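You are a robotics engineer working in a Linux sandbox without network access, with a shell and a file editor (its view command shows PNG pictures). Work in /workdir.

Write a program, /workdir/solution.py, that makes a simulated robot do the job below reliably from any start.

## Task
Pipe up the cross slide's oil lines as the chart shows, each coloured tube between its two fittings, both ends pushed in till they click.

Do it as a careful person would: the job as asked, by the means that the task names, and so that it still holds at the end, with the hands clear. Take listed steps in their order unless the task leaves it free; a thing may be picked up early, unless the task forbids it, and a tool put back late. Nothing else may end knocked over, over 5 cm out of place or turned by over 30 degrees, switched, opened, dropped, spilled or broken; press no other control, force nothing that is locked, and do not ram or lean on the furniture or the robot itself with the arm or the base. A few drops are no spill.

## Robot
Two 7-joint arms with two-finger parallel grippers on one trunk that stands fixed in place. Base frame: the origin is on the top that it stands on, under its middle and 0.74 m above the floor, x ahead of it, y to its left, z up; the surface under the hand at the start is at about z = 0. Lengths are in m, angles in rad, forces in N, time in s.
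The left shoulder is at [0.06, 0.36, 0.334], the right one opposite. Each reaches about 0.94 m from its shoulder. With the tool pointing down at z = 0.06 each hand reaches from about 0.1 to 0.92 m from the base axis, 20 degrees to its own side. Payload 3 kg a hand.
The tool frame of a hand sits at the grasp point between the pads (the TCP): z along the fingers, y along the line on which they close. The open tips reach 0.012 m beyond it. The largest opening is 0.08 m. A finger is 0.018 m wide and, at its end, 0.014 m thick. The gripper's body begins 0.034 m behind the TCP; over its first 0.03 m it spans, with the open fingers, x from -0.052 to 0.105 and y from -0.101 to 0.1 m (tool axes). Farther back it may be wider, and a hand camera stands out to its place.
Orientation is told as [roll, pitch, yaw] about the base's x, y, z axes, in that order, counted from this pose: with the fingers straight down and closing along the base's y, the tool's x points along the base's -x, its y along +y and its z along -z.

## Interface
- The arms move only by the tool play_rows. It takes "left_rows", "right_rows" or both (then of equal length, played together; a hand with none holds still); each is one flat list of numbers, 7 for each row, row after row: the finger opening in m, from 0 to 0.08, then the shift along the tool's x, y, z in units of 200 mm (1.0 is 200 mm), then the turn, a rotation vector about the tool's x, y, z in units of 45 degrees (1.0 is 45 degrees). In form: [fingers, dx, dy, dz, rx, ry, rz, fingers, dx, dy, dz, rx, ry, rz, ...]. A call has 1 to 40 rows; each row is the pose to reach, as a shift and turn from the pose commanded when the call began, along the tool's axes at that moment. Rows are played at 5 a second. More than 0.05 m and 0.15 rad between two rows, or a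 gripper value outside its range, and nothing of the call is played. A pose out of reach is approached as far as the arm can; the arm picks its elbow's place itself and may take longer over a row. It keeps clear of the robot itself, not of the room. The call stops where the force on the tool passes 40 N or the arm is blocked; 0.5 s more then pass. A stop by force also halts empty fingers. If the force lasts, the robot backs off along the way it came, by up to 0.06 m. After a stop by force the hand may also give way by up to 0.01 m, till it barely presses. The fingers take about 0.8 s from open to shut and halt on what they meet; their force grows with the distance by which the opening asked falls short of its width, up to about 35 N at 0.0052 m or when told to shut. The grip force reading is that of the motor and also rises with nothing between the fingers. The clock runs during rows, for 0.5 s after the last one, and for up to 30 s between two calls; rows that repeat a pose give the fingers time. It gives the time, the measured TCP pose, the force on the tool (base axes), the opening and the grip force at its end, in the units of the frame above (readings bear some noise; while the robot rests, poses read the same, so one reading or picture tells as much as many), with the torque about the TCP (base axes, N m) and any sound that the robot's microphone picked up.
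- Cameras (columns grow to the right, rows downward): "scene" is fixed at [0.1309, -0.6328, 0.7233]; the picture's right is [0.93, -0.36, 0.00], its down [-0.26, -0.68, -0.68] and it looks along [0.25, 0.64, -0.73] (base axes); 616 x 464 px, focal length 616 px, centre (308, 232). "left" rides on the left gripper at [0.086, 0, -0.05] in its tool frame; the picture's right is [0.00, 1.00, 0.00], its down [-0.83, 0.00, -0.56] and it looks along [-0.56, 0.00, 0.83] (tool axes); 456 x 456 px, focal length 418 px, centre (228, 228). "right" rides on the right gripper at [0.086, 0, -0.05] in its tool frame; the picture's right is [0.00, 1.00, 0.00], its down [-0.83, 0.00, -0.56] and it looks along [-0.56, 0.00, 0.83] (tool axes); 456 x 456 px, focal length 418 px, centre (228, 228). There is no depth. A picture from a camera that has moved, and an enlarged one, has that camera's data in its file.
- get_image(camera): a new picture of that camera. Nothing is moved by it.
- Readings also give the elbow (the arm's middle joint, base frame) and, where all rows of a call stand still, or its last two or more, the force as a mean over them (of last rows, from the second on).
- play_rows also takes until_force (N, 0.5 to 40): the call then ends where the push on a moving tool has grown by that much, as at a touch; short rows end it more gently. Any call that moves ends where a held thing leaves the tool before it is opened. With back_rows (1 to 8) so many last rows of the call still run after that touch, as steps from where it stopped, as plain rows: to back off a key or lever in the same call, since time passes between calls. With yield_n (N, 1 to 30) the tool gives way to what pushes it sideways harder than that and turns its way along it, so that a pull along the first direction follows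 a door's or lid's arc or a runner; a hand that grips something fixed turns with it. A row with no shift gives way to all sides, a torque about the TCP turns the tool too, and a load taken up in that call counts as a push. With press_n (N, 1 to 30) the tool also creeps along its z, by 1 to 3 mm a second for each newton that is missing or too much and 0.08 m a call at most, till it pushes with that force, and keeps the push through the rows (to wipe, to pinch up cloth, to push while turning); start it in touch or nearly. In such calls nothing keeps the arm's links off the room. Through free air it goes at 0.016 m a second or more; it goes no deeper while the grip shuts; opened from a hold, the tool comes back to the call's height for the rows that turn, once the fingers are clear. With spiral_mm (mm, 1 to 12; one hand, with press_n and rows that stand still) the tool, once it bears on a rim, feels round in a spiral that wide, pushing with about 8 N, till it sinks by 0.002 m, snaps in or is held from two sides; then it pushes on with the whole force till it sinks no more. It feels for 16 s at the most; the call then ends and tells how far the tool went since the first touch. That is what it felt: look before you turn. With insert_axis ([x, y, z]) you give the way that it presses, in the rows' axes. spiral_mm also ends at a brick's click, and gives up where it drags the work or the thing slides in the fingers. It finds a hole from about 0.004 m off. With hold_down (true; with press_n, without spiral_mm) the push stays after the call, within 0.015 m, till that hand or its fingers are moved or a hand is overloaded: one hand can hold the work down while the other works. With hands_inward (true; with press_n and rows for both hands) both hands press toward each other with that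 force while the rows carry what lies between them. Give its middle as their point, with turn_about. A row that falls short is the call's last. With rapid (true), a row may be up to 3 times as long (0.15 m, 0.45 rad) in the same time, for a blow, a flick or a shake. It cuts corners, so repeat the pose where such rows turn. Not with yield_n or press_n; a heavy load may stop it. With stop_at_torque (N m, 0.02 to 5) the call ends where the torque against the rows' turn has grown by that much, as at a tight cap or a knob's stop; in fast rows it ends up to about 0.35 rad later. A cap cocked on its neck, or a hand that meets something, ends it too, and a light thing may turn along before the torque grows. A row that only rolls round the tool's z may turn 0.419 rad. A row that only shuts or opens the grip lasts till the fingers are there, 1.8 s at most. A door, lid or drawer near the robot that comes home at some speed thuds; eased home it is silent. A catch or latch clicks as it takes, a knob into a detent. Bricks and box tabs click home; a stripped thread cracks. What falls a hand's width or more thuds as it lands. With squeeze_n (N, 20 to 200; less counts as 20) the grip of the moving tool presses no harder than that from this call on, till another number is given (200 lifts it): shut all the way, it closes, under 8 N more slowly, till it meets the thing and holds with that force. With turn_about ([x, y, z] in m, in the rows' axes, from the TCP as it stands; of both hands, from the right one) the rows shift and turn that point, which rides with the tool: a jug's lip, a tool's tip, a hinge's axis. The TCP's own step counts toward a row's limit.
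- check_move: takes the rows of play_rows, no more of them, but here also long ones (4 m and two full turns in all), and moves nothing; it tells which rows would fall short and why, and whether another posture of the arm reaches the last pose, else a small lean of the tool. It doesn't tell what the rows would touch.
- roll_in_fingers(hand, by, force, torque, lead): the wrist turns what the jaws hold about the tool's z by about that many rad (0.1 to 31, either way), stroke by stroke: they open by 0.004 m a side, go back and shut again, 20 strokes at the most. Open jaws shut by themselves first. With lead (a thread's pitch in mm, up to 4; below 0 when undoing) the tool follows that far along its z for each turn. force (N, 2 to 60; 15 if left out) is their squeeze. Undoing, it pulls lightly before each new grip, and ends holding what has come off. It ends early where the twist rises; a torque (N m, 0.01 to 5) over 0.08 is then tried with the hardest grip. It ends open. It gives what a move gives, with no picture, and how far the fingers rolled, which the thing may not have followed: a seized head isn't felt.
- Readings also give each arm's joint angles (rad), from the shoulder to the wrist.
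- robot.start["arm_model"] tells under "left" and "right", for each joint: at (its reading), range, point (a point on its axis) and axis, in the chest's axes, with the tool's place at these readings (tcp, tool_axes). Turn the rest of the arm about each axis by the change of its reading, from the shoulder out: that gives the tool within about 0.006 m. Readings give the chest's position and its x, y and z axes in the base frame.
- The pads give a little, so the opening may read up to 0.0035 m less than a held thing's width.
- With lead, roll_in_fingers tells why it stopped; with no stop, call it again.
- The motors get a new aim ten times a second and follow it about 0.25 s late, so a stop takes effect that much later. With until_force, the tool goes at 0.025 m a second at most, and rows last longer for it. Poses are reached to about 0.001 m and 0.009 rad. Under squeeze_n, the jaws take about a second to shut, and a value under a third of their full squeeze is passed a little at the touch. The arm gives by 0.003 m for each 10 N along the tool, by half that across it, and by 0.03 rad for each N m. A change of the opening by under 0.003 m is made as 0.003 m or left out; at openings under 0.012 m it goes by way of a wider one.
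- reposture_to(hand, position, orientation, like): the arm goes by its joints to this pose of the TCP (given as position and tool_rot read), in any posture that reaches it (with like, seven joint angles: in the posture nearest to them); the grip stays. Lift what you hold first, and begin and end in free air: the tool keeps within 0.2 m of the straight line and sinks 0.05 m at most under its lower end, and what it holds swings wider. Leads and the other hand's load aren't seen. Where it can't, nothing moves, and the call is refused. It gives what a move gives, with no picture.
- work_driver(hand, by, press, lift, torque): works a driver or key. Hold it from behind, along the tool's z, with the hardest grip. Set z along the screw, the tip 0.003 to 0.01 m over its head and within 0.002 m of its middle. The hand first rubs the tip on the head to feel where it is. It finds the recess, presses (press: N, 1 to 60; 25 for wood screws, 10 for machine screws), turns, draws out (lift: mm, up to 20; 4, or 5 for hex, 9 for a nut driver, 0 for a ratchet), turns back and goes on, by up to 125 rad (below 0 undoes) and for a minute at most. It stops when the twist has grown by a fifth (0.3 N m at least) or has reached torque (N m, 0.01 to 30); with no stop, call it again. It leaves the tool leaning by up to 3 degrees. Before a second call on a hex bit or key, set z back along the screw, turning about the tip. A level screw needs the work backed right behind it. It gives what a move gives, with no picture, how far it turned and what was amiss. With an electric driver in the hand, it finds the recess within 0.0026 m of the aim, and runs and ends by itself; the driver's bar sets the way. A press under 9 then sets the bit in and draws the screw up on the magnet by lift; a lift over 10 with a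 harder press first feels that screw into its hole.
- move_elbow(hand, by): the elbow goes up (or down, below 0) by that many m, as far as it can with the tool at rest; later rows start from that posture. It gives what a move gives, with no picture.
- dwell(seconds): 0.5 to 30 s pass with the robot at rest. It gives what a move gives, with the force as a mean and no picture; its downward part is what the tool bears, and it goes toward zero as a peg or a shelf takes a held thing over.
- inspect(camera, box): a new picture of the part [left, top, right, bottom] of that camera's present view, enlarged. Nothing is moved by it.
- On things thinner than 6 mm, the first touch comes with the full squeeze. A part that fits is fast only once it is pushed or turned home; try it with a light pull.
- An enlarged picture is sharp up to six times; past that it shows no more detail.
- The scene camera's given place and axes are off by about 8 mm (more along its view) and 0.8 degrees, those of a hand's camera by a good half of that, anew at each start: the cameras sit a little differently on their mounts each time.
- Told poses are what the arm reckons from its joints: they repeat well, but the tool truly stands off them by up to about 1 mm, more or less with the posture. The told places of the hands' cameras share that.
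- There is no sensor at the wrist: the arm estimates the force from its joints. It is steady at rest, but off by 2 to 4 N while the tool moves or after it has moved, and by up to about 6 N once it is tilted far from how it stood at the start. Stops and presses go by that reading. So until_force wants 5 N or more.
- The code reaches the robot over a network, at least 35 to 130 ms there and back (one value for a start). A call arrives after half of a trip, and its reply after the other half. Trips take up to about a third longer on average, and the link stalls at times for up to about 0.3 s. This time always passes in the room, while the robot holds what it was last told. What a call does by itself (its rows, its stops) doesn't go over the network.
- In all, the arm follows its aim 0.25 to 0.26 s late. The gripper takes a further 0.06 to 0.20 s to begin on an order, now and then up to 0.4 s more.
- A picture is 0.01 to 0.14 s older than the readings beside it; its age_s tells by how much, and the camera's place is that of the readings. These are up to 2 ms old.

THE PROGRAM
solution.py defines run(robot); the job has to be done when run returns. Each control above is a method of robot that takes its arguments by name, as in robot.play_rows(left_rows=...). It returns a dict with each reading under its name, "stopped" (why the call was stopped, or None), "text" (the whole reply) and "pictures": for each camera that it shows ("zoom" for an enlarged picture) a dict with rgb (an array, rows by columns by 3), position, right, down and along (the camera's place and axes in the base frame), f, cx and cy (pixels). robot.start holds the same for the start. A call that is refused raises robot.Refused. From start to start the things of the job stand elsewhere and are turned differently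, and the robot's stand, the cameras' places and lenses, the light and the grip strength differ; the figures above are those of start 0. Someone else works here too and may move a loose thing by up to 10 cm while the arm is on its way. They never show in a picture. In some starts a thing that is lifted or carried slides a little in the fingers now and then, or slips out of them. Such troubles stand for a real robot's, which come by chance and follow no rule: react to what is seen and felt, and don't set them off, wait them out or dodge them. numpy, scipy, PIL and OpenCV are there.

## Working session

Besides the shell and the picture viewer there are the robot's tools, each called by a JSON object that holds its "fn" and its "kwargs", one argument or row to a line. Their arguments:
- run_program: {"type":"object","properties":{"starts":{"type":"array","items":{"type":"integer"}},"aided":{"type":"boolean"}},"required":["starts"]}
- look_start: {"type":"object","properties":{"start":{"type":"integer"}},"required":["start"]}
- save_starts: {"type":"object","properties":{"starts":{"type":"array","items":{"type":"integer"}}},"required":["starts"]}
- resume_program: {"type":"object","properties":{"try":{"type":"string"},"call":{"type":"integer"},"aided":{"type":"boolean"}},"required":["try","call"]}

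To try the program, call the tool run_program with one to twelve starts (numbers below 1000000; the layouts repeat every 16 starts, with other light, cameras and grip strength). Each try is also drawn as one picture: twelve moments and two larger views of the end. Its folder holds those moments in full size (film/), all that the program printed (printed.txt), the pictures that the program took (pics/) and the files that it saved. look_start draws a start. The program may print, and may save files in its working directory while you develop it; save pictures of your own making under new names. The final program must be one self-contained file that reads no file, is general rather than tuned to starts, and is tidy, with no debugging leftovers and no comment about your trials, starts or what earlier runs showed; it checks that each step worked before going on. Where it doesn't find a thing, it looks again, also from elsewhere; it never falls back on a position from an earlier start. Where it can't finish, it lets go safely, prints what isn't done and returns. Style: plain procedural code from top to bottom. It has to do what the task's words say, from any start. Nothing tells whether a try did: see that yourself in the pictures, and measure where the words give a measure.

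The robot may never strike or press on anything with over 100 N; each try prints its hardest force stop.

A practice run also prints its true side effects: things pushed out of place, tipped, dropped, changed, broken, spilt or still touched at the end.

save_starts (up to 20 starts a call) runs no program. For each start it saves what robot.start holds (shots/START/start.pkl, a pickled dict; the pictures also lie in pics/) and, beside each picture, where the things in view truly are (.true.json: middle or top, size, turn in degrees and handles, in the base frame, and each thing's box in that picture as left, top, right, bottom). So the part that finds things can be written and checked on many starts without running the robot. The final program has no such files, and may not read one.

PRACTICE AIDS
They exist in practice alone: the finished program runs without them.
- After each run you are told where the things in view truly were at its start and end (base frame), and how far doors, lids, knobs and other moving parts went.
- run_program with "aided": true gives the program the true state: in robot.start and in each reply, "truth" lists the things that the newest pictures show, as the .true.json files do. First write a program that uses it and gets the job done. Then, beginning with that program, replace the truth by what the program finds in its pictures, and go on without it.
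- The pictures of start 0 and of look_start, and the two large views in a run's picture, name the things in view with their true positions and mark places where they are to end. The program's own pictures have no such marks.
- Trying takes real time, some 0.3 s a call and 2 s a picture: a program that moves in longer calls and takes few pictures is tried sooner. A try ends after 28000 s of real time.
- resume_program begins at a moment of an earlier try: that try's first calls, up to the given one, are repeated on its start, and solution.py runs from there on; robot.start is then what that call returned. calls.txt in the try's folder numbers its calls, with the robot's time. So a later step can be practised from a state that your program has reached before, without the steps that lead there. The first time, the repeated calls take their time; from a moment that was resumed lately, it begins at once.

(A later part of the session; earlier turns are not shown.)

{"fn": "run_program", "kwargs": {
  "starts": [80,87,88,91,65,67,74,76,85,94,82,84]
}}

```text
start 80: the program ran to its end; ended at 1440 s after 792 calls; force stops 0; side effects: none; picture: runs/032_start80/film.png
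truly, at the start (base frame, m): red oil tube middle [0.247, -0.193, 0.005]; red tube end middle [0.163, -0.126, 0.006], turned -120.0 degrees; red tube end middle [0.139, -0.17, 0.006], turned -120.0 degrees; yellow oil tube middle [0.295, 0.268, 0.006]; yellow tube end middle [0.227, 0.252, 0.009], turned -110.0 degrees; yellow tube end middle [0.192, 0.226, 0.006], turned -122.0 degrees; green oil tube middle [0.353, -0.232, 0.003]; green tube end middle [0.244, -0.24, 0.006], turned -72.0 degrees; green tube end middle [0.259, -0.288, 0.006], turned -72.0 degrees; white oil tube middle [0.368, 0.597, 0.003]; orange oil tube middle [0.295, 0.324, 0.003]; black oil tube middle [0.25, -0.069, 0.003]; black tube end middle [0.146, -0.026, 0.006], turned -90.0 degrees; black tube end middle [0.146, -0.076, 0.006], turned -90.0 degrees; oil line chart middle [0.619, -0.024, 0.133], turned -89.0 degrees
truly, at the end (base frame, m): red oil tube middle [0.333, 0.153, 0.068]; red tube end middle [0.377, 0.235, 0.05], turned -160.0 degrees; yellow oil tube middle [0.331, 0.089, 0.05]; yellow tube end middle [0.444, 0.087, 0.058], turned 3.0 degrees; yellow tube end middle [0.269, 0.16, 0.044], turned -150.0 degrees; green oil tube middle [0.334, 0.172, 0.065]; green tube end middle [0.27, 0.12, 0.044], turned -180.0 degrees; green tube end middle [0.381, 0.129, 0.058], turned -26.0 degrees; white oil tube middle [0.342, 0.118, 0.076]; white tube end middle [0.269, 0.079, 0.044], turned -3.0 degrees; white tube end middle [0.381, 0.045, 0.058], turned 1.0 degrees; orange oil tube middle [0.303, -0.054, 0.084]; orange tube end middle [0.269, 0.04, 0.044], turned 56.0 degrees; orange tube end middle [0.381, -0.039, 0.058], turned -59.0 degrees; black oil tube middle [0.362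, -0.029, 0.069]; black tube end middle [0.444, 0.003, 0.058], turned 0.0 degrees
y1-113 y1+199 yWAY+293 b5+387 bSCREW-430 bSCREW-474 bSCREW+539 o4-576 o4+652 oSTOP+727 rOUT+800 rIN+869 g2+947 gGIB+1028 w3-1150 w3+1227 wNUT+1292 check 2:0.50/3.0; home2 check 2:0.51/2.5; home2 check; All six lines are piped up.

start 87: the program ran to its end; ended at 1150 s after 587 calls; force stops 0; side effects: none; picture: runs/032_start87/film.png
truly, at the start (base frame, m): red oil tube middle [0.318, -0.159, 0.003]; red tube end middle [0.228, -0.098, 0.006], turned -111.0 degrees; red tube end middle [0.21, -0.144, 0.006], turned -111.0 degrees; yellow oil tube middle [0.538, 0.347, 0.003]; yellow tube end middle [0.429, 0.342, 0.006], turned -74.0 degrees; yellow tube end middle [0.442, 0.294, 0.006], turned -74.0 degrees; green oil tube middle [0.422, -0.377, 0.003]; green tube end middle [0.346, -0.299, 0.006], turned -123.0 degrees; green tube end middle [0.319, -0.341, 0.006], turned -123.0 degrees; white oil tube middle [0.474, 0.482, 0.003]; white tube end middle [0.377, 0.532, 0.006], turned -104.0 degrees; white tube end middle [0.365, 0.483, 0.006], turned -104.0 degrees; orange oil tube middle [0.289, 0.366, 0.003]; orange tube end middle [0.183, 0.338, 0.006], turned -62.0 degrees; orange tube end middle [0.207, 0.294, 0.006], turned -62.0 degrees; black oil tube middle [0.425, -0.126, 0.003]
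truly, at the end (base frame, m): red oil tube middle [0.354, 0.269, 0.056]; red tube end middle [0.427, 0.235, 0.05], turned -18.0 degrees; red tube end middle [0.319, 0.2, 0.044], turned -24.0 degrees; yellow oil tube middle [0.426, 0.164, 0.085]; yellow tube end middle [0.319, 0.16, 0.044], turned -123.0 degrees; yellow tube end middle [0.494, 0.087, 0.058], turned -60.0 degrees; green oil tube middle [0.386, 0.07, 0.076]; green tube end middle [0.32, 0.12, 0.044], turned -123.0 degrees; green tube end middle [0.431, 0.129, 0.058], turned 178.0 degrees; white oil tube middle [0.367, 0.001, 0.069]; white tube end middle [0.431, 0.045, 0.058], turned 119.0 degrees; white tube end middle [0.319, 0.08, 0.044], turned -123.0 degrees; orange oil tube middle [0.36, -0.045, 0.051]; orange tube end middle [0.431, -0.039, 0.058], turned 119.0 degrees; orange tube end middle [0.319, 0.04, 0.044], turned -95.0 degrees; black oil tube middle [0.408, -0.039, 0.064]
o4-108 o4+183 oSTOP+259 b5-300 b5+390 bSCREW+449 y1-482 y1+561 yWAY+624 rOUT+705 rIN-745 rIN+815 g2+908 gGIB+975 w3+1047 wNUT+1122 check; All six lines are piped up.

start 88: the program ran to its end; ended at 1005 s after 519 calls; force stops 0; side effects: none; picture: runs/032_start88/film.png
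truly, at the start (base frame, m): red oil tube middle [0.334, -0.208, 0.003]; red tube end middle [0.236, -0.16, 0.006], turned -102.0 degrees; red tube end middle [0.226, -0.209, 0.006], turned -102.0 degrees; yellow oil tube middle [0.279, 0.208, 0.003]; yellow tube end middle [0.18, 0.19, 0.006], turned -81.0 degrees; yellow tube end middle [0.188, 0.14, 0.006], turned -81.0 degrees; green oil tube middle [0.435, -0.414, 0.003]; green tube end middle [0.352, -0.342, 0.006], turned -118.0 degrees; green tube end middle [0.329, -0.387, 0.006], turned -118.0 degrees; white oil tube middle [0.376, 0.445, 0.003]; white tube end middle [0.308, 0.53, 0.006], turned -129.0 degrees; white tube end middle [0.277, 0.491, 0.006], turned -129.0 degrees; orange oil tube middle [0.287, 0.355, 0.003]; orange tube end middle [0.18, 0.374, 0.006], turned -87.0 degrees; orange tube end middle [0.183, 0.324, 0.006], turned -87.0 degrees; black oil tube middle [0.3, 0.021, 0.03]
truly, at the end (base frame, m): red oil tube middle [0.345, 0.185, 0.049]; red tube end middle [0.427, 0.185, 0.05], turned -19.0 degrees; red tube end middle [0.319, 0.15, 0.044], turned -120.0 degrees; yellow oil tube middle [0.401, 0.028, 0.074]; yellow tube end middle [0.494, 0.037, 0.058], turned 180.0 degrees; yellow tube end middle [0.319, 0.11, 0.044], turned -58.0 degrees; green oil tube middle [0.385, 0.132, 0.084]; green tube end middle [0.319, 0.07, 0.044], turned -123.0 degrees; green tube end middle [0.431, 0.079, 0.058], turned -1.0 degrees; white oil tube middle [0.395, 0.068, 0.085]; white tube end middle [0.319, 0.03, 0.044], turned -123.0 degrees; white tube end middle [0.431, -0.005, 0.058], turned 0.0 degrees; orange oil tube middle [0.349, -0.105, 0.09]; orange tube end middle [0.431, -0.089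, 0.058], turned 120.0 degrees; orange tube end middle [0.319, -0.01, 0.044], turned -123.0 degrees; black oil tube middle [0.409, -0.019, 0.086]
y1+146 yWAY+207 b5+275 bSCREW+347 rOUT+425 rIN+492 o4-536 o4+613 oSTOP+691 g2+763 gGIB+828 w3+899 wNUT+975 check; All six lines are piped up.

start 91: the program ran to its end; ended at 1347 s after 707 calls; force stops 0; side effects: none; picture: runs/032_start91/film.png
truly, at the start (base frame, m): red oil tube middle [0.51, -0.26, 0.003]; red tube end middle [0.435, -0.179, 0.006], turned -94.0 degrees; red tube end middle [0.431, -0.229, 0.006], turned -94.0 degrees; yellow oil tube middle [0.3, 0.183, 0.011]; yellow tube end middle [0.23, 0.264, 0.006], turned -126.0 degrees; yellow tube end middle [0.2, 0.224, 0.006], turned -126.0 degrees; green oil tube middle [0.454, -0.385, 0.003]; green tube end middle [0.366, -0.321, 0.006], turned -113.0 degrees; green tube end middle [0.346, -0.367, 0.006], turned -113.0 degrees; white oil tube middle [0.355, 0.398, 0.003]; white tube end middle [0.267, 0.463, 0.006], turned -114.0 degrees; white tube end middle [0.247, 0.417, 0.006], turned -114.0 degrees; orange oil tube middle [0.475, 0.285, 0.003]; orange tube end middle [0.373, 0.323, 0.006], turned -97.0 degrees; orange tube end middle [0.367, 0.273, 0.006], turned -97.0 degrees; black oil tube middle [0.308, -0.182, 0.003]
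truly, at the end (base frame, m): red oil tube middle [0.345, 0.173, 0.06]; red tube end middle [0.319, 0.15, 0.044], turned 118.0 degrees; red tube end middle [0.427, 0.185, 0.05], turned -19.0 degrees; yellow oil tube middle [0.427, 0.114, 0.083]; yellow tube end middle [0.319, 0.11, 0.044], turned -127.0 degrees; yellow tube end middle [0.494, 0.037, 0.058], turned 15.0 degrees; green oil tube middle [0.377, 0.133, 0.091]; green tube end middle [0.319, 0.071, 0.044], turned -121.0 degrees; green tube end middle [0.431, 0.079, 0.058], turned 0.0 degrees; white oil tube middle [0.403, 0.059, 0.065]; white tube end middle [0.319, 0.03, 0.044], turned -123.0 degrees; white tube end middle [0.431, -0.005, 0.058], turned -60.0 degrees; orange oil tube middle [0.411, -0.017, 0.07]; orange tube end middle [0.319, -0.01, 0.044], turned -122.0 degrees; orange tube end middle [0.431, -0.089, 0.058], turned 86.0 degrees; black oil tube middle [0.424, -0.052, 0.08]
y1-113 y1+196 yWAY+262 o4+331 oSTOP+394 b5+463 bSCREW-472 bSCREW-481 bSCREW-527 bSCREW+617 rOUT+688 rIN+760pop check IN:0.09/5.0; rIN-846 rIN+914 w3-956 w3+1032 wNUT+1095 g2+1172 gGIB-1253 gGIB+1315 check; All six lines are piped up.

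start 65: the program ran to its end; ended at 1272 s after 728 calls; force stops 0; side effects: none; picture: runs/032_start65/film.png
truly, at the start (base frame, m): red oil tube middle [0.299, -0.317, 0.003]; red tube end middle [0.229, -0.233, 0.006], turned -127.0 degrees; red tube end middle [0.199, -0.272, 0.006], turned -127.0 degrees; yellow oil tube middle [0.398, 0.352, 0.004]; yellow tube end middle [0.306, 0.29, 0.006], turned -46.0 degrees; yellow tube end middle [0.347, 0.256, 0.006], turned -43.0 degrees; green oil tube middle [0.508, -0.331, 0.003]; green tube end middle [0.405, -0.368, 0.006], turned -57.0 degrees; green tube end middle [0.432, -0.41, 0.006], turned -57.0 degrees; white oil tube middle [0.284, 0.483, 0.003]; white tube end middle [0.175, 0.475, 0.006], turned -73.0 degrees; white tube end middle [0.19, 0.427, 0.006], turned -73.0 degrees; orange oil tube middle [0.431, 0.377, 0.004]; orange tube end middle [0.323, 0.4, 0.006], turned -89.0 degrees; orange tube end middle [0.325, 0.351, 0.006], turned -87.0 degrees; black oil tube middle [0.312, -0.125, 0.003]
truly, at the end (base frame, m): red oil tube middle [0.345, 0.18, 0.052]; red tube end middle [0.427, 0.185, 0.05], turned -19.0 degrees; red tube end middle [0.319, 0.149, 0.044], turned -120.0 degrees; yellow oil tube middle [0.431, 0.083, 0.073]; yellow tube end middle [0.494, 0.037, 0.058], turned -120.0 degrees; yellow tube end middle [0.319, 0.11, 0.044], turned -122.0 degrees; green oil tube middle [0.387, 0.021, 0.071]; green tube end middle [0.431, 0.079, 0.058], turned -180.0 degrees; green tube end middle [0.319, 0.07, 0.044], turned -57.0 degrees; white oil tube middle [0.367, -0.051, 0.084]; white tube end middle [0.431, -0.005, 0.058], turned 120.0 degrees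; white tube end middle [0.319, 0.03, 0.044], turned -123.0 degrees; orange oil tube middle [0.413, -0.004, 0.071]; orange tube end middle [0.319, -0.01, 0.044], turned -123.0 degrees; orange tube end middle [0.431, -0.089, 0.058], turned 0.0 degrees; black oil tube middle [0.386, -0.057, 0.123]
b5+144 bSCREW-191 bSCREW+279 y1+352 yWAY+415 rOUT-460 rOUT-510 rOUT+586 rIN+650 o4+721 oSTOP+781pop check SCREW:0.07/1.0; g2+869 gGIB+927 w3-967 w3+1047 wNUT+1120 check; bSCREW-1186 bSCREW+1244 check; All six lines are piped up.

start 67: the program ran to its end; ended at 1099 s after 570 calls; force stops 0; side effects: none; picture: runs/032_start67/film.png
truly, at the start (base frame, m): red oil tube middle [0.348, -0.144, 0.007]; red tube end middle [0.243, -0.152, 0.006], turned -73.0 degrees; red tube end middle [0.258, -0.2, 0.006], turned -73.0 degrees; yellow oil tube middle [0.319, 0.293, 0.003]; yellow tube end middle [0.212, 0.317, 0.006], turned -89.0 degrees; yellow tube end middle [0.213, 0.267, 0.006], turned -89.0 degrees; green oil tube middle [0.363, -0.409, 0.003]; green tube end middle [0.258, -0.378, 0.006], turned -94.0 degrees; green tube end middle [0.255, -0.428, 0.006], turned -94.0 degrees; white oil tube middle [0.495, 0.466, 0.003]; white tube end middle [0.387, 0.486, 0.006], turned -88.0 degrees; white tube end middle [0.389, 0.436, 0.006], turned -88.0 degrees; orange oil tube middle [0.537, 0.401, 0.003]; orange tube end middle [0.429, 0.387, 0.006], turned -70.0 degrees; orange tube end middle [0.446, 0.34, 0.006], turned -70.0 degrees; black oil tube middle [0.437, -0.219, 0.003]
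truly, at the end (base frame, m): red oil tube middle [0.341, 0.182, 0.052]; red tube end middle [0.427, 0.185, 0.05], turned -18.0 degrees; red tube end middle [0.319, 0.15, 0.044], turned -119.0 degrees; yellow oil tube middle [0.394, 0.02, 0.085]; yellow tube end middle [0.32, 0.11, 0.044], turned 84.0 degrees; yellow tube end middle [0.494, 0.037, 0.058], turned 0.0 degrees; green oil tube middle [0.385, 0.015, 0.088]; green tube end middle [0.431, 0.079, 0.058], turned 120.0 degrees; green tube end middle [0.319, 0.07, 0.044], turned -57.0 degrees; white oil tube middle [0.397, 0.067, 0.093]; white tube end middle [0.319, 0.03, 0.044], turned -122.0 degrees; white tube end middle [0.431, -0.005, 0.058], turned 0.0 degrees; orange oil tube middle [0.413, -0.021, 0.071]; orange tube end middle [0.319, -0.01, 0.044], turned -123.0 degrees; orange tube end middle [0.431, -0.089, 0.058], turned 89.0 degrees; black oil tube middle [0.414, -0.003, 0.07]
b5+142 bSCREW+203 y1-242 y1+322 yWAY-369 yWAY+433 rOUT-476 rOUT+560 rIN+624 o4+698 oSTOP+760 g2-800 g2+874 gGIB+934 w3+1004 wNUT+1069 check; All six lines are piped up.

start 74: the program ran to its end; ended at 1213 s after 659 calls; force stops 0; side effects: none; picture: runs/032_start74/film.png
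truly, at the start (base frame, m): red oil tube middle [0.462, -0.258, 0.003]; red tube end middle [0.353, -0.249, 0.006], turned -81.0 degrees; red tube end middle [0.361, -0.298, 0.006], turned -81.0 degrees; yellow oil tube middle [0.427, 0.253, 0.003]; yellow tube end middle [0.367, 0.217, 0.006], turned -98.0 degrees; yellow tube end middle [0.361, 0.168, 0.006], turned -98.0 degrees; green oil tube middle [0.416, -0.326, 0.003]; green tube end middle [0.305, -0.345, 0.006], turned -57.0 degrees; green tube end middle [0.332, -0.387, 0.006], turned -57.0 degrees; white oil tube middle [0.354, 0.413, 0.003]; white tube end middle [0.245, 0.416, 0.006], turned -79.0 degrees; white tube end middle [0.255, 0.367, 0.006], turned -79.0 degrees; orange oil tube middle [0.481, 0.389, 0.003]; orange tube end middle [0.377, 0.423, 0.006], turned -95.0 degrees; orange tube end middle [0.373, 0.373, 0.006], turned -95.0 degrees; black oil tube middle [0.409, -0.146, 0.003]
truly, at the end (base frame, m): red oil tube middle [0.344, 0.186, 0.05]; red tube end middle [0.427, 0.185, 0.05], turned -20.0 degrees; red tube end middle [0.318, 0.15, 0.044], turned -120.0 degrees; yellow oil tube middle [0.445, 0.105, 0.064]; yellow tube end middle [0.494, 0.037, 0.058], turned -178.0 degrees; yellow tube end middle [0.32, 0.11, 0.044], turned -122.0 degrees; green oil tube middle [0.388, 0.045, 0.089]; green tube end middle [0.431, 0.079, 0.058], turned -91.0 degrees; green tube end middle [0.318, 0.07, 0.044], turned -57.0 degrees; white oil tube middle [0.403, 0.066, 0.069]; white tube end middle [0.319, 0.03, 0.044], turned -3.0 degrees; white tube end middle [0.431, -0.005, 0.058], turned 26.0 degrees; orange oil tube middle [0.414, -0.003, 0.087]; orange tube end middle [0.319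, -0.01, 0.044], turned -123.0 degrees; orange tube end middle [0.431, -0.089, 0.058], turned 0.0 degrees; black oil tube middle [0.421, -0.001, 0.08]
y1+141 yWAY+205 b5+274 bSCREW+336 rOUT+411 rIN+479 w3-520 w3+599 wNUT+659 o4+727 oSTOP+792 g2+864 gGIB-902 gGIB-951 gGIB-1064 gGIB+1128 check 2:0.55/2.5; home2 check WAY:0.28/0.0; All six lines are piped up.

start 76: the program ran to its end; ended at 1145 s after 582 calls; force stops 0; side effects: none; picture: runs/032_start76/film.png
truly, at the start (base frame, m): red oil tube middle [0.437, -0.232, 0.003]; red tube end middle [0.358, -0.156, 0.006], turned -120.0 degrees; red tube end middle [0.333, -0.2, 0.006], turned -120.0 degrees; yellow oil tube middle [0.386, 0.393, 0.003]; yellow tube end middle [0.277, 0.361, 0.006], turned -63.0 degrees; yellow tube end middle [0.31, 0.322, 0.006], turned -66.0 degrees; green oil tube middle [0.301, -0.257, 0.003]; white oil tube middle [0.294, 0.51, 0.003]; white tube end middle [0.208, 0.557, 0.006], turned -123.0 degrees; white tube end middle [0.18, 0.516, 0.006], turned -123.0 degrees; orange oil tube middle [0.4, 0.436, 0.004]; orange tube end middle [0.302, 0.48, 0.006], turned -102.0 degrees; orange tube end middle [0.292, 0.445, 0.006], turned -104.0 degrees; black oil tube middle [0.469, -0.084, 0.003]; black tube end middle [0.368, -0.043, 0.006], turned -99.0 degrees; black tube end middle [0.36, -0.092, 0.006], turned -99.0 degrees
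truly, at the end (base frame, m): red oil tube middle [0.341, 0.272, 0.052]; red tube end middle [0.427, 0.285, 0.05], turned -20.0 degrees; red tube end middle [0.318, 0.249, 0.045], turned -143.0 degrees; yellow oil tube middle [0.425, 0.219, 0.081]; yellow tube end middle [0.319, 0.21, 0.044], turned -30.0 degrees; yellow tube end middle [0.494, 0.137, 0.058], turned 60.0 degrees; green oil tube middle [0.403, 0.188, 0.07]; green tube end middle [0.431, 0.179, 0.058], turned -180.0 degrees; green tube end middle [0.319, 0.17, 0.044], turned -122.0 degrees; white oil tube middle [0.365, 0.063, 0.078]; white tube end middle [0.319, 0.13, 0.044], turned -123.0 degrees; white tube end middle [0.431, 0.095, 0.058], turned -151.0 degrees; orange oil tube middle [0.353, -0.006, 0.081]; orange tube end middle [0.431, 0.011, 0.058], turned 120.0 degrees; orange tube end middle [0.319, 0.09, 0.044], turned -123.0 degrees; black oil tube middle [0.414, 0.098, 0.068]
y1-107 y1+181 yWAY+245 b5+313 bSCREW+377 o4-412 o4+490 oSTOP+566 rOUT+638 rIN+704 w3-745 w3+850 wNUT+918 g2-954 g2+1039 gGIB+1114 check; All six lines are piped up.

start 85: the program ran to its end; ended at 1325 s after 672 calls; force stops 0; side effects: none; picture: runs/032_start85/film.png
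truly, at the start (base frame, m): red oil tube middle [0.307, -0.16, 0.003]; red tube end middle [0.198, -0.157, 0.006], turned -78.0 degrees; red tube end middle [0.208, -0.206, 0.006], turned -78.0 degrees; yellow oil tube middle [0.327, 0.222, 0.003]; yellow tube end middle [0.226, 0.238, 0.006], turned -98.0 degrees; yellow tube end middle [0.219, 0.188, 0.006], turned -98.0 degrees; green oil tube middle [0.297, -0.234, 0.003]; green tube end middle [0.19, -0.265, 0.006], turned -55.0 degrees; green tube end middle [0.219, -0.306, 0.006], turned -55.0 degrees; white oil tube middle [0.495, 0.454, 0.003]; white tube end middle [0.399, 0.505, 0.006], turned -105.0 degrees; white tube end middle [0.386, 0.457, 0.006], turned -105.0 degrees; orange oil tube middle [0.372, 0.359, 0.003]; orange tube end middle [0.295, 0.437, 0.006], turned -122.0 degrees; orange tube end middle [0.269, 0.394, 0.006], turned -122.0 degrees; black oil tube middle [0.426, -0.141, 0.003]
truly, at the end (base frame, m): red oil tube middle [0.4, 0.172, 0.083]; red tube end middle [0.32, 0.15, 0.044], turned -1.0 degrees; red tube end middle [0.426, 0.185, 0.05], turned -20.0 degrees; yellow oil tube middle [0.4, 0.029, 0.082]; yellow tube end middle [0.494, 0.037, 0.058], turned 154.0 degrees; yellow tube end middle [0.319, 0.11, 0.044], turned -58.0 degrees; green oil tube middle [0.365, 0.131, 0.091]; green tube end middle [0.431, 0.079, 0.058], turned -27.0 degrees; green tube end middle [0.319, 0.07, 0.044], turned 6.0 degrees; white oil tube middle [0.413, 0.044, 0.076]; white tube end middle [0.319, 0.03, 0.044], turned -122.0 degrees; white tube end middle [0.431, -0.005, 0.058], turned 86.0 degrees; orange oil tube middle [0.414, -0.016, 0.067]; orange tube end middle [0.319, -0.01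, 0.044], turned -123.0 degrees; orange tube end middle [0.431, -0.089, 0.058], turned 76.0 degrees; black oil tube middle [0.422, -0.007, 0.07]
b5+141 bSCREW+202 y1+276 yWAY+336 rOUT-382 rOUT+465 rIN-568 rIN-637 rIN-655 rIN-692 rIN-726 rIN+826 g2-861 g2+934 gGIB-956 gGIB+1031 o4+1099 oSTOP+1162 w3+1234 wNUT+1296 check; All six lines are piped up.

start 94: the program ran to its end; ended at 1067 s after 536 calls; force stops 0; side effects: none; picture: runs/032_start94/film.png
truly, at the start (base frame, m): red oil tube middle [0.518, -0.14, 0.003]; red tube end middle [0.427, -0.08, 0.006], turned -110.0 degrees; red tube end middle [0.41, -0.127, 0.006], turned -110.0 degrees; yellow oil tube middle [0.365, 0.397, 0.003]; yellow tube end middle [0.255, 0.421, 0.006], turned -88.0 degrees; yellow tube end middle [0.263, 0.369, 0.006], turned -96.0 degrees; green oil tube middle [0.305, -0.276, 0.003]; green tube end middle [0.199, -0.252, 0.006], turned -89.0 degrees; green tube end middle [0.199, -0.302, 0.006], turned -89.0 degrees; white oil tube middle [0.483, 0.606, 0.003]; white tube end middle [0.377, 0.58, 0.006], turned -63.0 degrees; white tube end middle [0.4, 0.535, 0.006], turned -63.0 degrees; orange oil tube middle [0.439, 0.4, 0.004]; orange tube end middle [0.336, 0.443, 0.007], turned -108.0 degrees; orange tube end middle [0.332, 0.393, 0.006], turned -99.0 degrees; black oil tube middle [0.37, -0.06, 0.003]
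truly, at the end (base frame, m): red oil tube middle [0.397, 0.255, 0.108]; red tube end middle [0.427, 0.285, 0.05], turned -20.0 degrees; red tube end middle [0.319, 0.249, 0.045], turned -60.0 degrees; yellow oil tube middle [0.427, 0.216, 0.097]; yellow tube end middle [0.494, 0.137, 0.058], turned 119.0 degrees; yellow tube end middle [0.319, 0.21, 0.044], turned 58.0 degrees; green oil tube middle [0.389, 0.228, 0.093]; green tube end middle [0.319, 0.17, 0.044], turned -123.0 degrees; green tube end middle [0.431, 0.179, 0.058], turned -60.0 degrees; white oil tube middle [0.404, 0.124, 0.072]; white tube end middle [0.431, 0.095, 0.058], turned -120.0 degrees; white tube end middle [0.319, 0.13, 0.044], turned -123.0 degrees; orange oil tube middle [0.35, -0.007, 0.088]; orange tube end middle [0.431, 0.011, 0.058], turned 120.0 degrees; orange tube end middle [0.319, 0.09, 0.044], turned -123.0 degrees; black oil tube middle [0.419, 0.005, 0.063]
b5+144 bSCREW+219 o4+292 oSTOP+371 y1-411 y1+486 yWAY+550 rOUT+633 rIN+697 w3+773 wNUT+838 g2-883 g2+970 gGIB+1035 check; All six lines are piped up.

start 82: the program ran to its end; ended at 1179 s after 646 calls; force stops 0; side effects: none; picture: runs/032_start82/film.png
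truly, at the start (base frame, m): red oil tube middle [0.344, -0.187, 0.003]; red tube end middle [0.238, -0.162, 0.006], turned -90.0 degrees; red tube end middle [0.238, -0.212, 0.006], turned -90.0 degrees; yellow oil tube middle [0.306, 0.335, 0.006]; yellow tube end middle [0.201, 0.309, 0.006], turned 99.0 degrees; yellow tube end middle [0.238, 0.263, 0.007], turned 144.0 degrees; green oil tube middle [0.399, -0.34, 0.003]; green tube end middle [0.317, -0.269, 0.006], turned -118.0 degrees; green tube end middle [0.294, -0.313, 0.006], turned -118.0 degrees; white oil tube middle [0.29, 0.421, 0.003]; white tube end middle [0.212, 0.499, 0.006], turned -125.0 degrees; white tube end middle [0.188, 0.456, 0.006], turned -122.0 degrees; orange oil tube middle [0.392, 0.479, 0.003]; orange tube end middle [0.294, 0.528, 0.006], turned -104.0 degrees; orange tube end middle [0.282, 0.479, 0.006], turned -104.0 degrees; black oil tube middle [0.453, -0.089, 0.003]
truly, at the end (base frame, m): red oil tube middle [0.323, 0.261, 0.06]; red tube end middle [0.427, 0.285, 0.05], turned -19.0 degrees; red tube end middle [0.319, 0.249, 0.044], turned -179.0 degrees; yellow oil tube middle [0.42, 0.218, 0.108]; yellow tube end middle [0.319, 0.21, 0.044], turned -62.0 degrees; yellow tube end middle [0.494, 0.138, 0.058], turned 59.0 degrees; green oil tube middle [0.377, 0.23, 0.074]; green tube end middle [0.319, 0.17, 0.044], turned -123.0 degrees; green tube end middle [0.431, 0.179, 0.058], turned 60.0 degrees; white oil tube middle [0.403, 0.161, 0.072]; white tube end middle [0.319, 0.13, 0.044], turned -62.0 degrees; white tube end middle [0.431, 0.095, 0.058], turned 92.0 degrees; orange oil tube middle [0.411, 0.093, 0.084]; orange tube end middle [0.319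, 0.09, 0.044], turned -123.0 degrees; orange tube end middle [0.431, 0.011, 0.058], turned 89.0 degrees; black oil tube middle [0.414, 0.099, 0.067]
y1-111 y1+190 yWAY+254 b5+321 bSCREW+383 rOUT+461 rIN-497 rIN-530 rIN+597 w3-639 w3+719 wNUT+782 o4+851 oSTOP+916 g2+994 gGIB+1093 check IN:0.41/1.5; homeIN check; All six lines are piped up.

start 84: the program ran to its end; ended at 1158 s after 596 calls; force stops 0; side effects: none; picture: runs/032_start84/film.png
truly, at the start (base frame, m): red oil tube middle [0.31, -0.266, 0.003]; red tube end middle [0.205, -0.293, 0.006], turned -62.0 degrees; red tube end middle [0.228, -0.337, 0.006], turned -62.0 degrees; yellow oil tube middle [0.301, 0.218, 0.003]; yellow tube end middle [0.2, 0.258, 0.006], turned -98.0 degrees; yellow tube end middle [0.192, 0.208, 0.006], turned -98.0 degrees; green oil tube middle [0.385, -0.398, 0.003]; green tube end middle [0.283, -0.437, 0.006], turned -56.0 degrees; green tube end middle [0.31, -0.478, 0.006], turned -56.0 degrees; white oil tube middle [0.482, 0.353, 0.003]; white tube end middle [0.374, 0.366, 0.006], turned -84.0 degrees; white tube end middle [0.378, 0.316, 0.006], turned -84.0 degrees; orange oil tube middle [0.285, 0.349, 0.003]; orange tube end middle [0.176, 0.35, 0.006], turned -78.0 degrees; orange tube end middle [0.187, 0.302, 0.006], turned -78.0 degrees; black oil tube middle [0.378, -0.191, 0.003]
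truly, at the end (base frame, m): red oil tube middle [0.305, 0.096, 0.053]; red tube end middle [0.269, 0.1, 0.044], turned 120.0 degrees; red tube end middle [0.377, 0.135, 0.05], turned -18.0 degrees; yellow oil tube middle [0.349, -0.024, 0.069]; yellow tube end middle [0.444, -0.013, 0.058], turned -180.0 degrees; yellow tube end middle [0.27, 0.06, 0.044], turned -89.0 degrees; green oil tube middle [0.338, -0.034, 0.089]; green tube end middle [0.381, 0.029, 0.058], turned 180.0 degrees; green tube end middle [0.269, 0.02, 0.044], turned -58.0 degrees; white oil tube middle [0.323, -0.105, 0.084]; white tube end middle [0.381, -0.055, 0.058], turned 120.0 degrees; white tube end middle [0.269, -0.02, 0.044], turned -124.0 degrees; orange oil tube middle [0.27, -0.124, 0.101]; orange tube end middle [0.381, -0.138, 0.058], turned 138.0 degrees; orange tube end middle [0.269, -0.06, 0.044], turned 23.0 degrees; black oil tube middle [0.346, -0.147, 0.087]
b5-96 b5+164 bSCREW-213 bSCREW+284 y1-327 y1+399 yWAY+461 w3+533 wNUT+608 rOUT-642 rOUT+720 rIN+782 o4-830 o4+916 oSTOP+998 g2+1067 gGIB+1129 check; All six lines are piped up.
```

View /workdir/runs/032_start65/film.png

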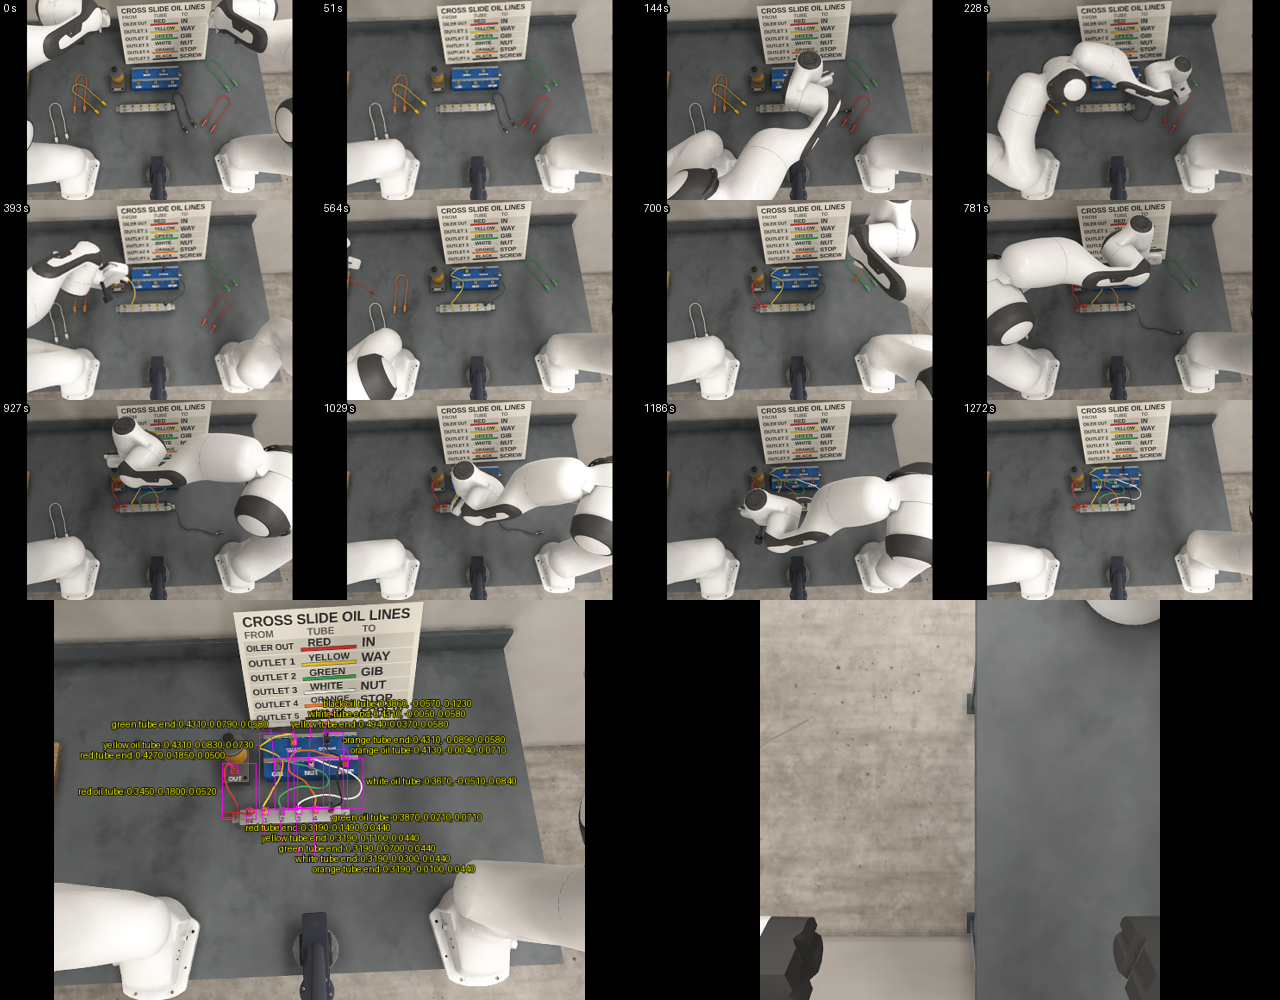

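```bash
cd /workdir/dev; mkdir -p old/v32; cp src.py part2.py chart.py part3.py old/v32/; cp ../solution.py old/v32_solution.py; cat att.py | head -40; cat lg.sh; grep -l -i "thud\|crack" ../runs/032_*/log.txt; grep -h -o -i "heard: [a-z ,]*" ../runs/032_*/log.txt | sort | uniq -c
```

```text
import sys,re,glob
def short(l): return re.sub(r'(\.[0-9]{3})[0-9]+',r'\1',l.strip()).replace(', ',',').replace('0.','.')
for d in sys.argv[1:]:
    L=open(d+'/log.txt').read().split('\n'); A=[]
    for l in L:
        if '=====' in l: A.append([l])
        elif A: A[-1].append(l)
    print('##',d[-12:])
    for a in A:
        t=' '.join(a)
        ev=[]
        for l in a[1:]:
            if '] grasp ' in l:
                m=re.search(r'grasp (\w+) (\[[^\]]*\]) (\[[^\]]*\])',l); g=eval(m[2]);p=eval(m[3])
                ev.append(f"{m[1][0]}:{'GIVE' if g[0]>0 else 'tube' if g[0]==0 else 'shift' if g[0]>-0.02 else 'neck'}({g[1]:.2f},{g[2]:.1f})@{p[0]:.3f},{p[1]:.3f},y{p[3]:.1f}")
            elif '] study []' in l: ev.append('nostudy')
            elif 'UNREACH' in l: ev.append('UNREACH'+('-body' if 'body' in l else ''))
            elif ' fingers 0.0 ' in l: ev.append('w'+l.split()[5][2:5])
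            elif ' PRESS ' in l: ev.append('SNAP' if 'snap' in l else 'nosnap')
            elif '] spot ' in l: ev.append('spot'+short(re.search(r'spot (\[[^\]]*\])',l)[1]))
            elif ' CHECK ' in l: ev.append('check')
            elif ' miss ' in l:
                e=eval(re.search(r' miss (\[[^\]]*\])',l)[1]); p=eval(re.search(r' to (\[[^\]]*\])',l)[1])
                if 'passed its' in l: ev.append('LIMIT40')
                elif 'blocked' in l: ev.append('BLOCKED')
                elif 'as much as' in l:
                    if p[2]<0.03 and e[2]>3: ev.append(f'high{e[2]}')
                elif max(map(abs,e[:3]))>10 or max(map(abs,e[3:]))>100: ev.append('short'+str(e).replace(' ',''))
            if 'heard: pop' in l: ev.append('POP')
            if 'heard: thud' in l: ev.append('THUD')
        s=' '.join(ev)
        if re.fullmatch(r'\w:GIVE\S* w01\d w01\d (spot\S* )?SNAP( check)?',s): continue
        print(a[0].replace('===== ',''),s)
#!/bin/bash
# compact log view: drops uneventful moves unless a third argument is given
python3 - "$@" <<'P'
import sys,re
w=int(sys.argv[2]) if len(sys.argv)>2 else 200
for l in open(sys.argv[1]+'/log.txt'):
    m=re.search(r' miss (\[[^\]]*\])',l)
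    if m and len(sys.argv)<4:
        e=eval(m.group(1));F=eval(re.search(r' F (\[[^\]]*\])',l).group(1))
        if max(map(abs,e[:3]))<6 and max(map(abs,e[3:]))<50 and 'heard' not in l and 'stopped' not in l and max(map(abs,F))<8: continue
    if ' scene ' in l and len(sys.argv)<4: continue
    l=re.sub(r'(\.[0-9]{3})[0-9]+',r'\1',l.strip()).replace(', ',',').replace('0.','.').replace('np.float64','').replace('the force on the tool changed by as much as until_force','UF')
    print(l[:w])
P
../runs/032_start65/log.txt
../runs/032_start94/log.txt
      4 heard: pop
      1 heard: pop, thud
    149 heard: snap
      1 heard: thud
```

```bash
cd /workdir/dev; python3 att.py ../runs/032_start65 ../runs/032_start91 ../runs/032_start85 ../runs/032_start74 ../runs/032_start80 ../runs/032_start94 ../runs/032_start82| sed -E 's/(w01[0-9]) w01[0-9]/\1/' | grep -v -E 'GIVE\S* w01[0-9] w01[0-9] (spot\S* )?SNAP$' | cut -c1-220
```

```text
## /032_start65
[69 144] black SCREW l:shift(0.70,0.3)@0.287,-0.264,y-4.3 w012 spot[.386,-.259]
[194 415] red OUT l:shift(0.70,0.0)@0.236,-0.235,y-0.6 w012 spot[.407,-.283]
[215 460] red OUT l:shift(0.00,0.0)@0.394,-0.276,y-2.5 w012 spot[.237,-.122]
[339 721] orange STOP r:GIVE(0.00,0.0)@0.371,-0.274,y1.5 w012 w011 SNAP POP check
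[475 927] white 3 l:shift(0.70,0.0)@0.178,0.476,y0.2 w012 spot[.396,.475]
[531 1047] white NUT l:GIVE(0.00,0.0)@0.439,-0.223,y-3.8 w012 w011 SNAP check
[618 1137] black SCREW r:neck(0.70,-0.3)@0.172,-0.266,y1.3 w003 w002 spot[.183,.123]
[639 1186] black SCREW r:GIVE(0.00,0.0)@0.172,0.127,y-0.2 w012 w011 SNAP check
## /032_start91
[34 57] yellow 1 l:shift(0.70,0.0)@0.231,0.263,y-0.6 w012 spot[.176,.050]
[220 463] black SCREW r:GIVE(0.00,0.0)@0.393,-0.273,y1.7 nostudy
[226 472] black SCREW r:GIVE(0.25,0.0)@0.394,-0.272,y1.7 nostudy
[232 481] black SCREW l:shift(0.00,0.3)@0.392,-0.260,y-4.3 w011 spot[.375,-.221]
[325 688] red IN l:GIVE(0.00,0.0)@0.479,0.432,y-2.7 w011 w012 SNAP POP check
[399 780] red IN w011 POP spot[.401,.433] SNAP
[461 914] white 3 l:shift(0.70,0.0)@0.266,0.462,y-0.6 w012 spot[.484,.462]
[583 1172] green GIB r:GIVE(0.00,0.0)@0.406,-0.201,y1.3 w011 w012 nosnap spot[.362,.316]
[618 1253] green GIB l:GIVE(0.00,0.0)@0.400,0.268,y-0.6 w012 w011 SNAP check
## /032_start85
[162 336] red OUT l:neck(0.00,0.0)@0.212,-0.046,y-2.3 w003 w002 spot[.345,-.244]
[220 465] red IN l:GIVE(0.00,0.0)@0.436,0.461,y-1.7 w012 w012 nosnap nosnap spot[.193,.099]
[262 568] red IN w011 POP spot[.505,.422] SNAP
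[294 637] red IN l:GIVE(0.00,0.0)@0.437,0.349,y-0.4 high5
[305 655] red IN l:neck(0.00,0.7)@0.484,0.327,y0.3 w003 w002 spot[.459,.361]
[325 692] red IN l:shift(0.00,0.3)@0.450,0.340,y0.3 w011 spot[.384,.359]
[343 726] red IN l:GIVE(0.00,0.0)@0.368,0.357,y0.0 w011 w012 nosnap nosnap SNAP
[386 826] green 2 r:shift(0.70,0.0)@0.222,-0.304,y0.6 w012 spot[.421,-.395]
[439 934] green GIB l:GIVE(0.25,0.0)@0.339,-0.129,y-4.0 UNREACH
[582 1234] white NUT r:GIVE(0.00,0.0)@0.376,-0.231,y1.7 w012 w012 SNAP check
## /032_start74
[227 479] white 3 l:shift(0.70,0.0)@0.248,0.417,y0.2 w012 spot[.446,.505]
[414 864] green GIB l:shift(0.70,0.0)@0.266,0.299,y-1.0 w012 spot[.265,-.142]
[433 902] green GIB r:shift(0.35,0.0)@0.132,0.032,y0.8 w011 spot[.208,-.071]
[454 951] green GIB r:GIVE(0.00,0.0)@0.204,-0.080,y1.3 w011 w012 nosnap nosnap nosnap spot[.327,-.179]
[501 1064] green GIB l:GIVE(0.00,0.0)@0.306,-0.132,y-0.6 w011 w012 SNAP check
[589 1147] green HOME 2 w011 check
## /032_start80
[34 54] yellow 1 r:shift(0.35,0.0)@0.193,0.226,y-0.4 w012 spot[.172,.047]
[90 199] yellow WAY l:GIVE(0.00,0.0)@0.179,-0.090,y-4.4 w012 w012 nosnap SNAP
[130 293] black 5 l:GIVE(0.25,0.0)@0.129,-0.072,y0.0 w012 w011 spot[.379,-.224] nosnap SNAP
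[172 387] black SCREW l:shift(0.35,0.0)@0.421,-0.236,y-4.0 w012 spot[.325,-.171]
[192 430] black SCREW r:shift(0.00,0.0)@0.346,-0.179,y1.9 w012 spot[.325,-.171]
[243 539] orange 4 l:neck(0.70,-0.3)@0.232,0.364,y-0.6 w002 w002 spot[.414,.402]
[435 947] green GIB r:GIVE(0.00,0.0)@0.364,-0.148,y1.3 w012 w012 nosnap SNAP
[472 1028] white 3 l:GIVE(0.00,0.0)@0.252,0.565,y0.4 w012 w011 spot[.312,-.166] nosnap nosnap nosnap spot[.365,-.274]
[558 1227] white NUT r:GIVE(0.00,0.0)@0.298,-0.191,y1.5 w012 w011 SNAP check
[646 1309] green HOME 2 w011 check
[714 1360] green HOME 2 w011 POP SNAP check
## /032_start94
[32 54] black 5 l:GIVE(0.00,0.0)@0.248,-0.037,y0.4 w012 THUD w011 spot[.396,-.187] SNAP
[168 371] yellow 1 l:shift(0.70,0.0)@0.268,0.385,y0.4 w012 spot[.453,.500]
[387 838] green 2 l:shift(0.70,0.0)@0.202,-0.251,y0.0 w012 spot[.419,-.251]
[446 970] green GIB r:GIVE(0.00,0.0)@0.198,-0.054,y0.8 w012 w011 SNAP check
## /032_start82
[34 54] yellow 1 l:shift(0.70,0.0)@0.202,0.309,y0.2 w012 spot[.177,.089]
[220 461] red IN l:shift(0.35,0.0)@0.510,0.467,y-2.7 w012 spot[.373,.498]
[238 497] red IN l:shift(0.00,0.0)@0.373,0.494,y-1.7 w011 spot[.464,.501]
[287 597] white 3 l:shift(0.70,0.3)@0.212,0.497,y-0.3 w012 spot[.438,.600]
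[476 994] green GIB r:GIVE(0.00,0.0)@0.237,-0.052,y0.6 w011 w012 nosnap nosnap SNAP check
[576 1111] red HOME IN w011 check
```

```bash
cd /workdir/dev; ./lg.sh ../runs/031_start71 330 all | grep -n -B12 -A8 "passed its" | tail -60 | cut -c1-340; grep -n "force" ../runs/031_start71/calls.txt | tail -5 | cut -c1-300
```

```text
912-[946 1986] see red plug_score [([.4,.099],84,.66)]
913-[947 1992] right to [.4,-.58,.38,.0,.598] miss [0,0,-2,0,6,6] q [-.25,-.12,-.18,2.06,-.26,1.76,-.4] F [1.1,-2.7,-.6] w .079  ['stops so far: 1,the hardest at 40 N']
914-[948 1994] left to [.322,.235,.360,.0,.598] miss [2,0,0,3,-3,-2] q [.15,-.44,.14,2.41,.21,1.75,.24] F [.3,-.2,-.6] w .079  ['stops so far: 1,the hardest at 40 N']
915-[949 1994] see red plug_score [([.399,.099],96,.37)]
916-[950 1997] left to [.322,.435,.360,.0,.598] miss [0,0,0,4,1,-2] q [-.04,-.48,-.13,2.44,-.14,1.77,-.12] F [-.8,-2.0,.1] w .079  ['stops so far: 1,the hardest at 40 N']
917-[951 1997] see red plug_score []
918-[952 2001] left to [.4,.58,.38,.0,.598] miss [1,0,-1,-3,5,2] q [-.13,-.12,-.29,2.06,-.27,1.76,-.39] F [-.9,-1.1,-1.1] w .079  ['stops so far: 1,the hardest at 40 N']
919-[953 2006] right to [.420,.232,.200,.35,-.349] miss [1,0,-2,-2,0,-3] q [.58,.55,.53,1.8,-.78,.72,1.22] F [.6,-3.3,1.3] w .026  ['stops so far: 1,the hardest at 40 N']
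920-[954 2008] right to [.420,.232,.100,.35,-.349] miss [1,0,0,-2,0,-3] q [.67,.72,.4,1.77,-.92,.59,1.35] F [1.9,-1.5,.0] w .026  ['stops so far: 1,the hardest at 40 N']
921-[955 2011] right to [.420,.232,.060,.35,-.349] miss [0,1,2,-1,3,-7] q [.7,.79,.36,1.74,-.96,.55,1.39] F [-.7,-1.5,3.9] w .026  ['stops so far: 1,the hardest at 40 N']
922-[956 2018] REGRIP OUT .012 18.5 [-2.6,3.0,2.0] None [-1.0,1.0,5.0,-55.0,-19.0,-105.0]
923-[957 2019] right fingers .0 .012 42.6 [-.9,-3.7,5.4]
924:[958 2021] right to [.420,.232,.091,.294,-.369] miss [4,11,11,10,-23,29] q [.76,.74,.35,1.69,-.93,.7,1.4] F [-1.8,-4.7,-2.6] w .001 stopped in row 7 (right hand): the force on the tool passed its limit at 126 N (the readin ['heard: pop','stops so far: 2,the hardest at 126 N']
925-[959 2023] right fingers .026 .025 .1 [.1,-2.1,-.8]
926-[960 2024] right to [.424,.243,.128,.305,-.394] miss [0,0,0,0,0,0] q [.75,.69,.37,1.7,-.9,.72,1.37] F [-1.8,-1.9,1.5] w .025  ['stops so far: 2,the hardest at 126 N']
927-[961 2026] right to [.424,.243,.243,.305,-.394] miss [1,-1,0,0,0,0] q [.7,.51,.45,1.7,-.74,.87,1.21] F [-.4,-2.9,.6] w .025  ['stops so far: 2,the hardest at 126 N']
928-[962 2029] right to [.291,-.022,.262,.9,-.2] miss [1,0,1,-1,-1,2] q [.62,-.44,.38,2.74,.25,.62,-.11] F [.3,-2.8,.7] w .079  ['stops so far: 2,the hardest at 126 N']
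929-[975 2032] right to [.271,.064,.283,.3,-.05] miss [-1,0,-1,5,1,-4] q [.45,-.22,.66,2.41,.13,.88,.72] F [-.1,-3.6,1.1] w .079  ['stops so far: 2,the hardest at 126 N']
930-[988 2038] right to [.4,-.58,.38,.0,.598] miss [-2,0,-1,-6,1,-2] q [-.05,-.13,-.37,2.06,-.28,1.76,-.38] F [-.7,-1.7,1.8] w .079  ['stops so far: 2,the hardest at 126 N']
931-[989 2041] left to [.271,.136,.283,-.3,-.05] miss [0,1,-1,2,3,0] q [.44,-.82,.4,2.88,.32,1.01,.26] F [-.8,.5,-.5] w .079  ['stops so far: 2,the hardest at 126 N']
932-[1002 2044] left to [.333,.198,.262,-.9,-.2] miss [1,-1,1,0,3,0] q [.46,-.77,.06,2.99,.17,.74,-.51] F [-1.3,.2,.0] w .079  ['stops so far: 2,the hardest at 126 N']
```

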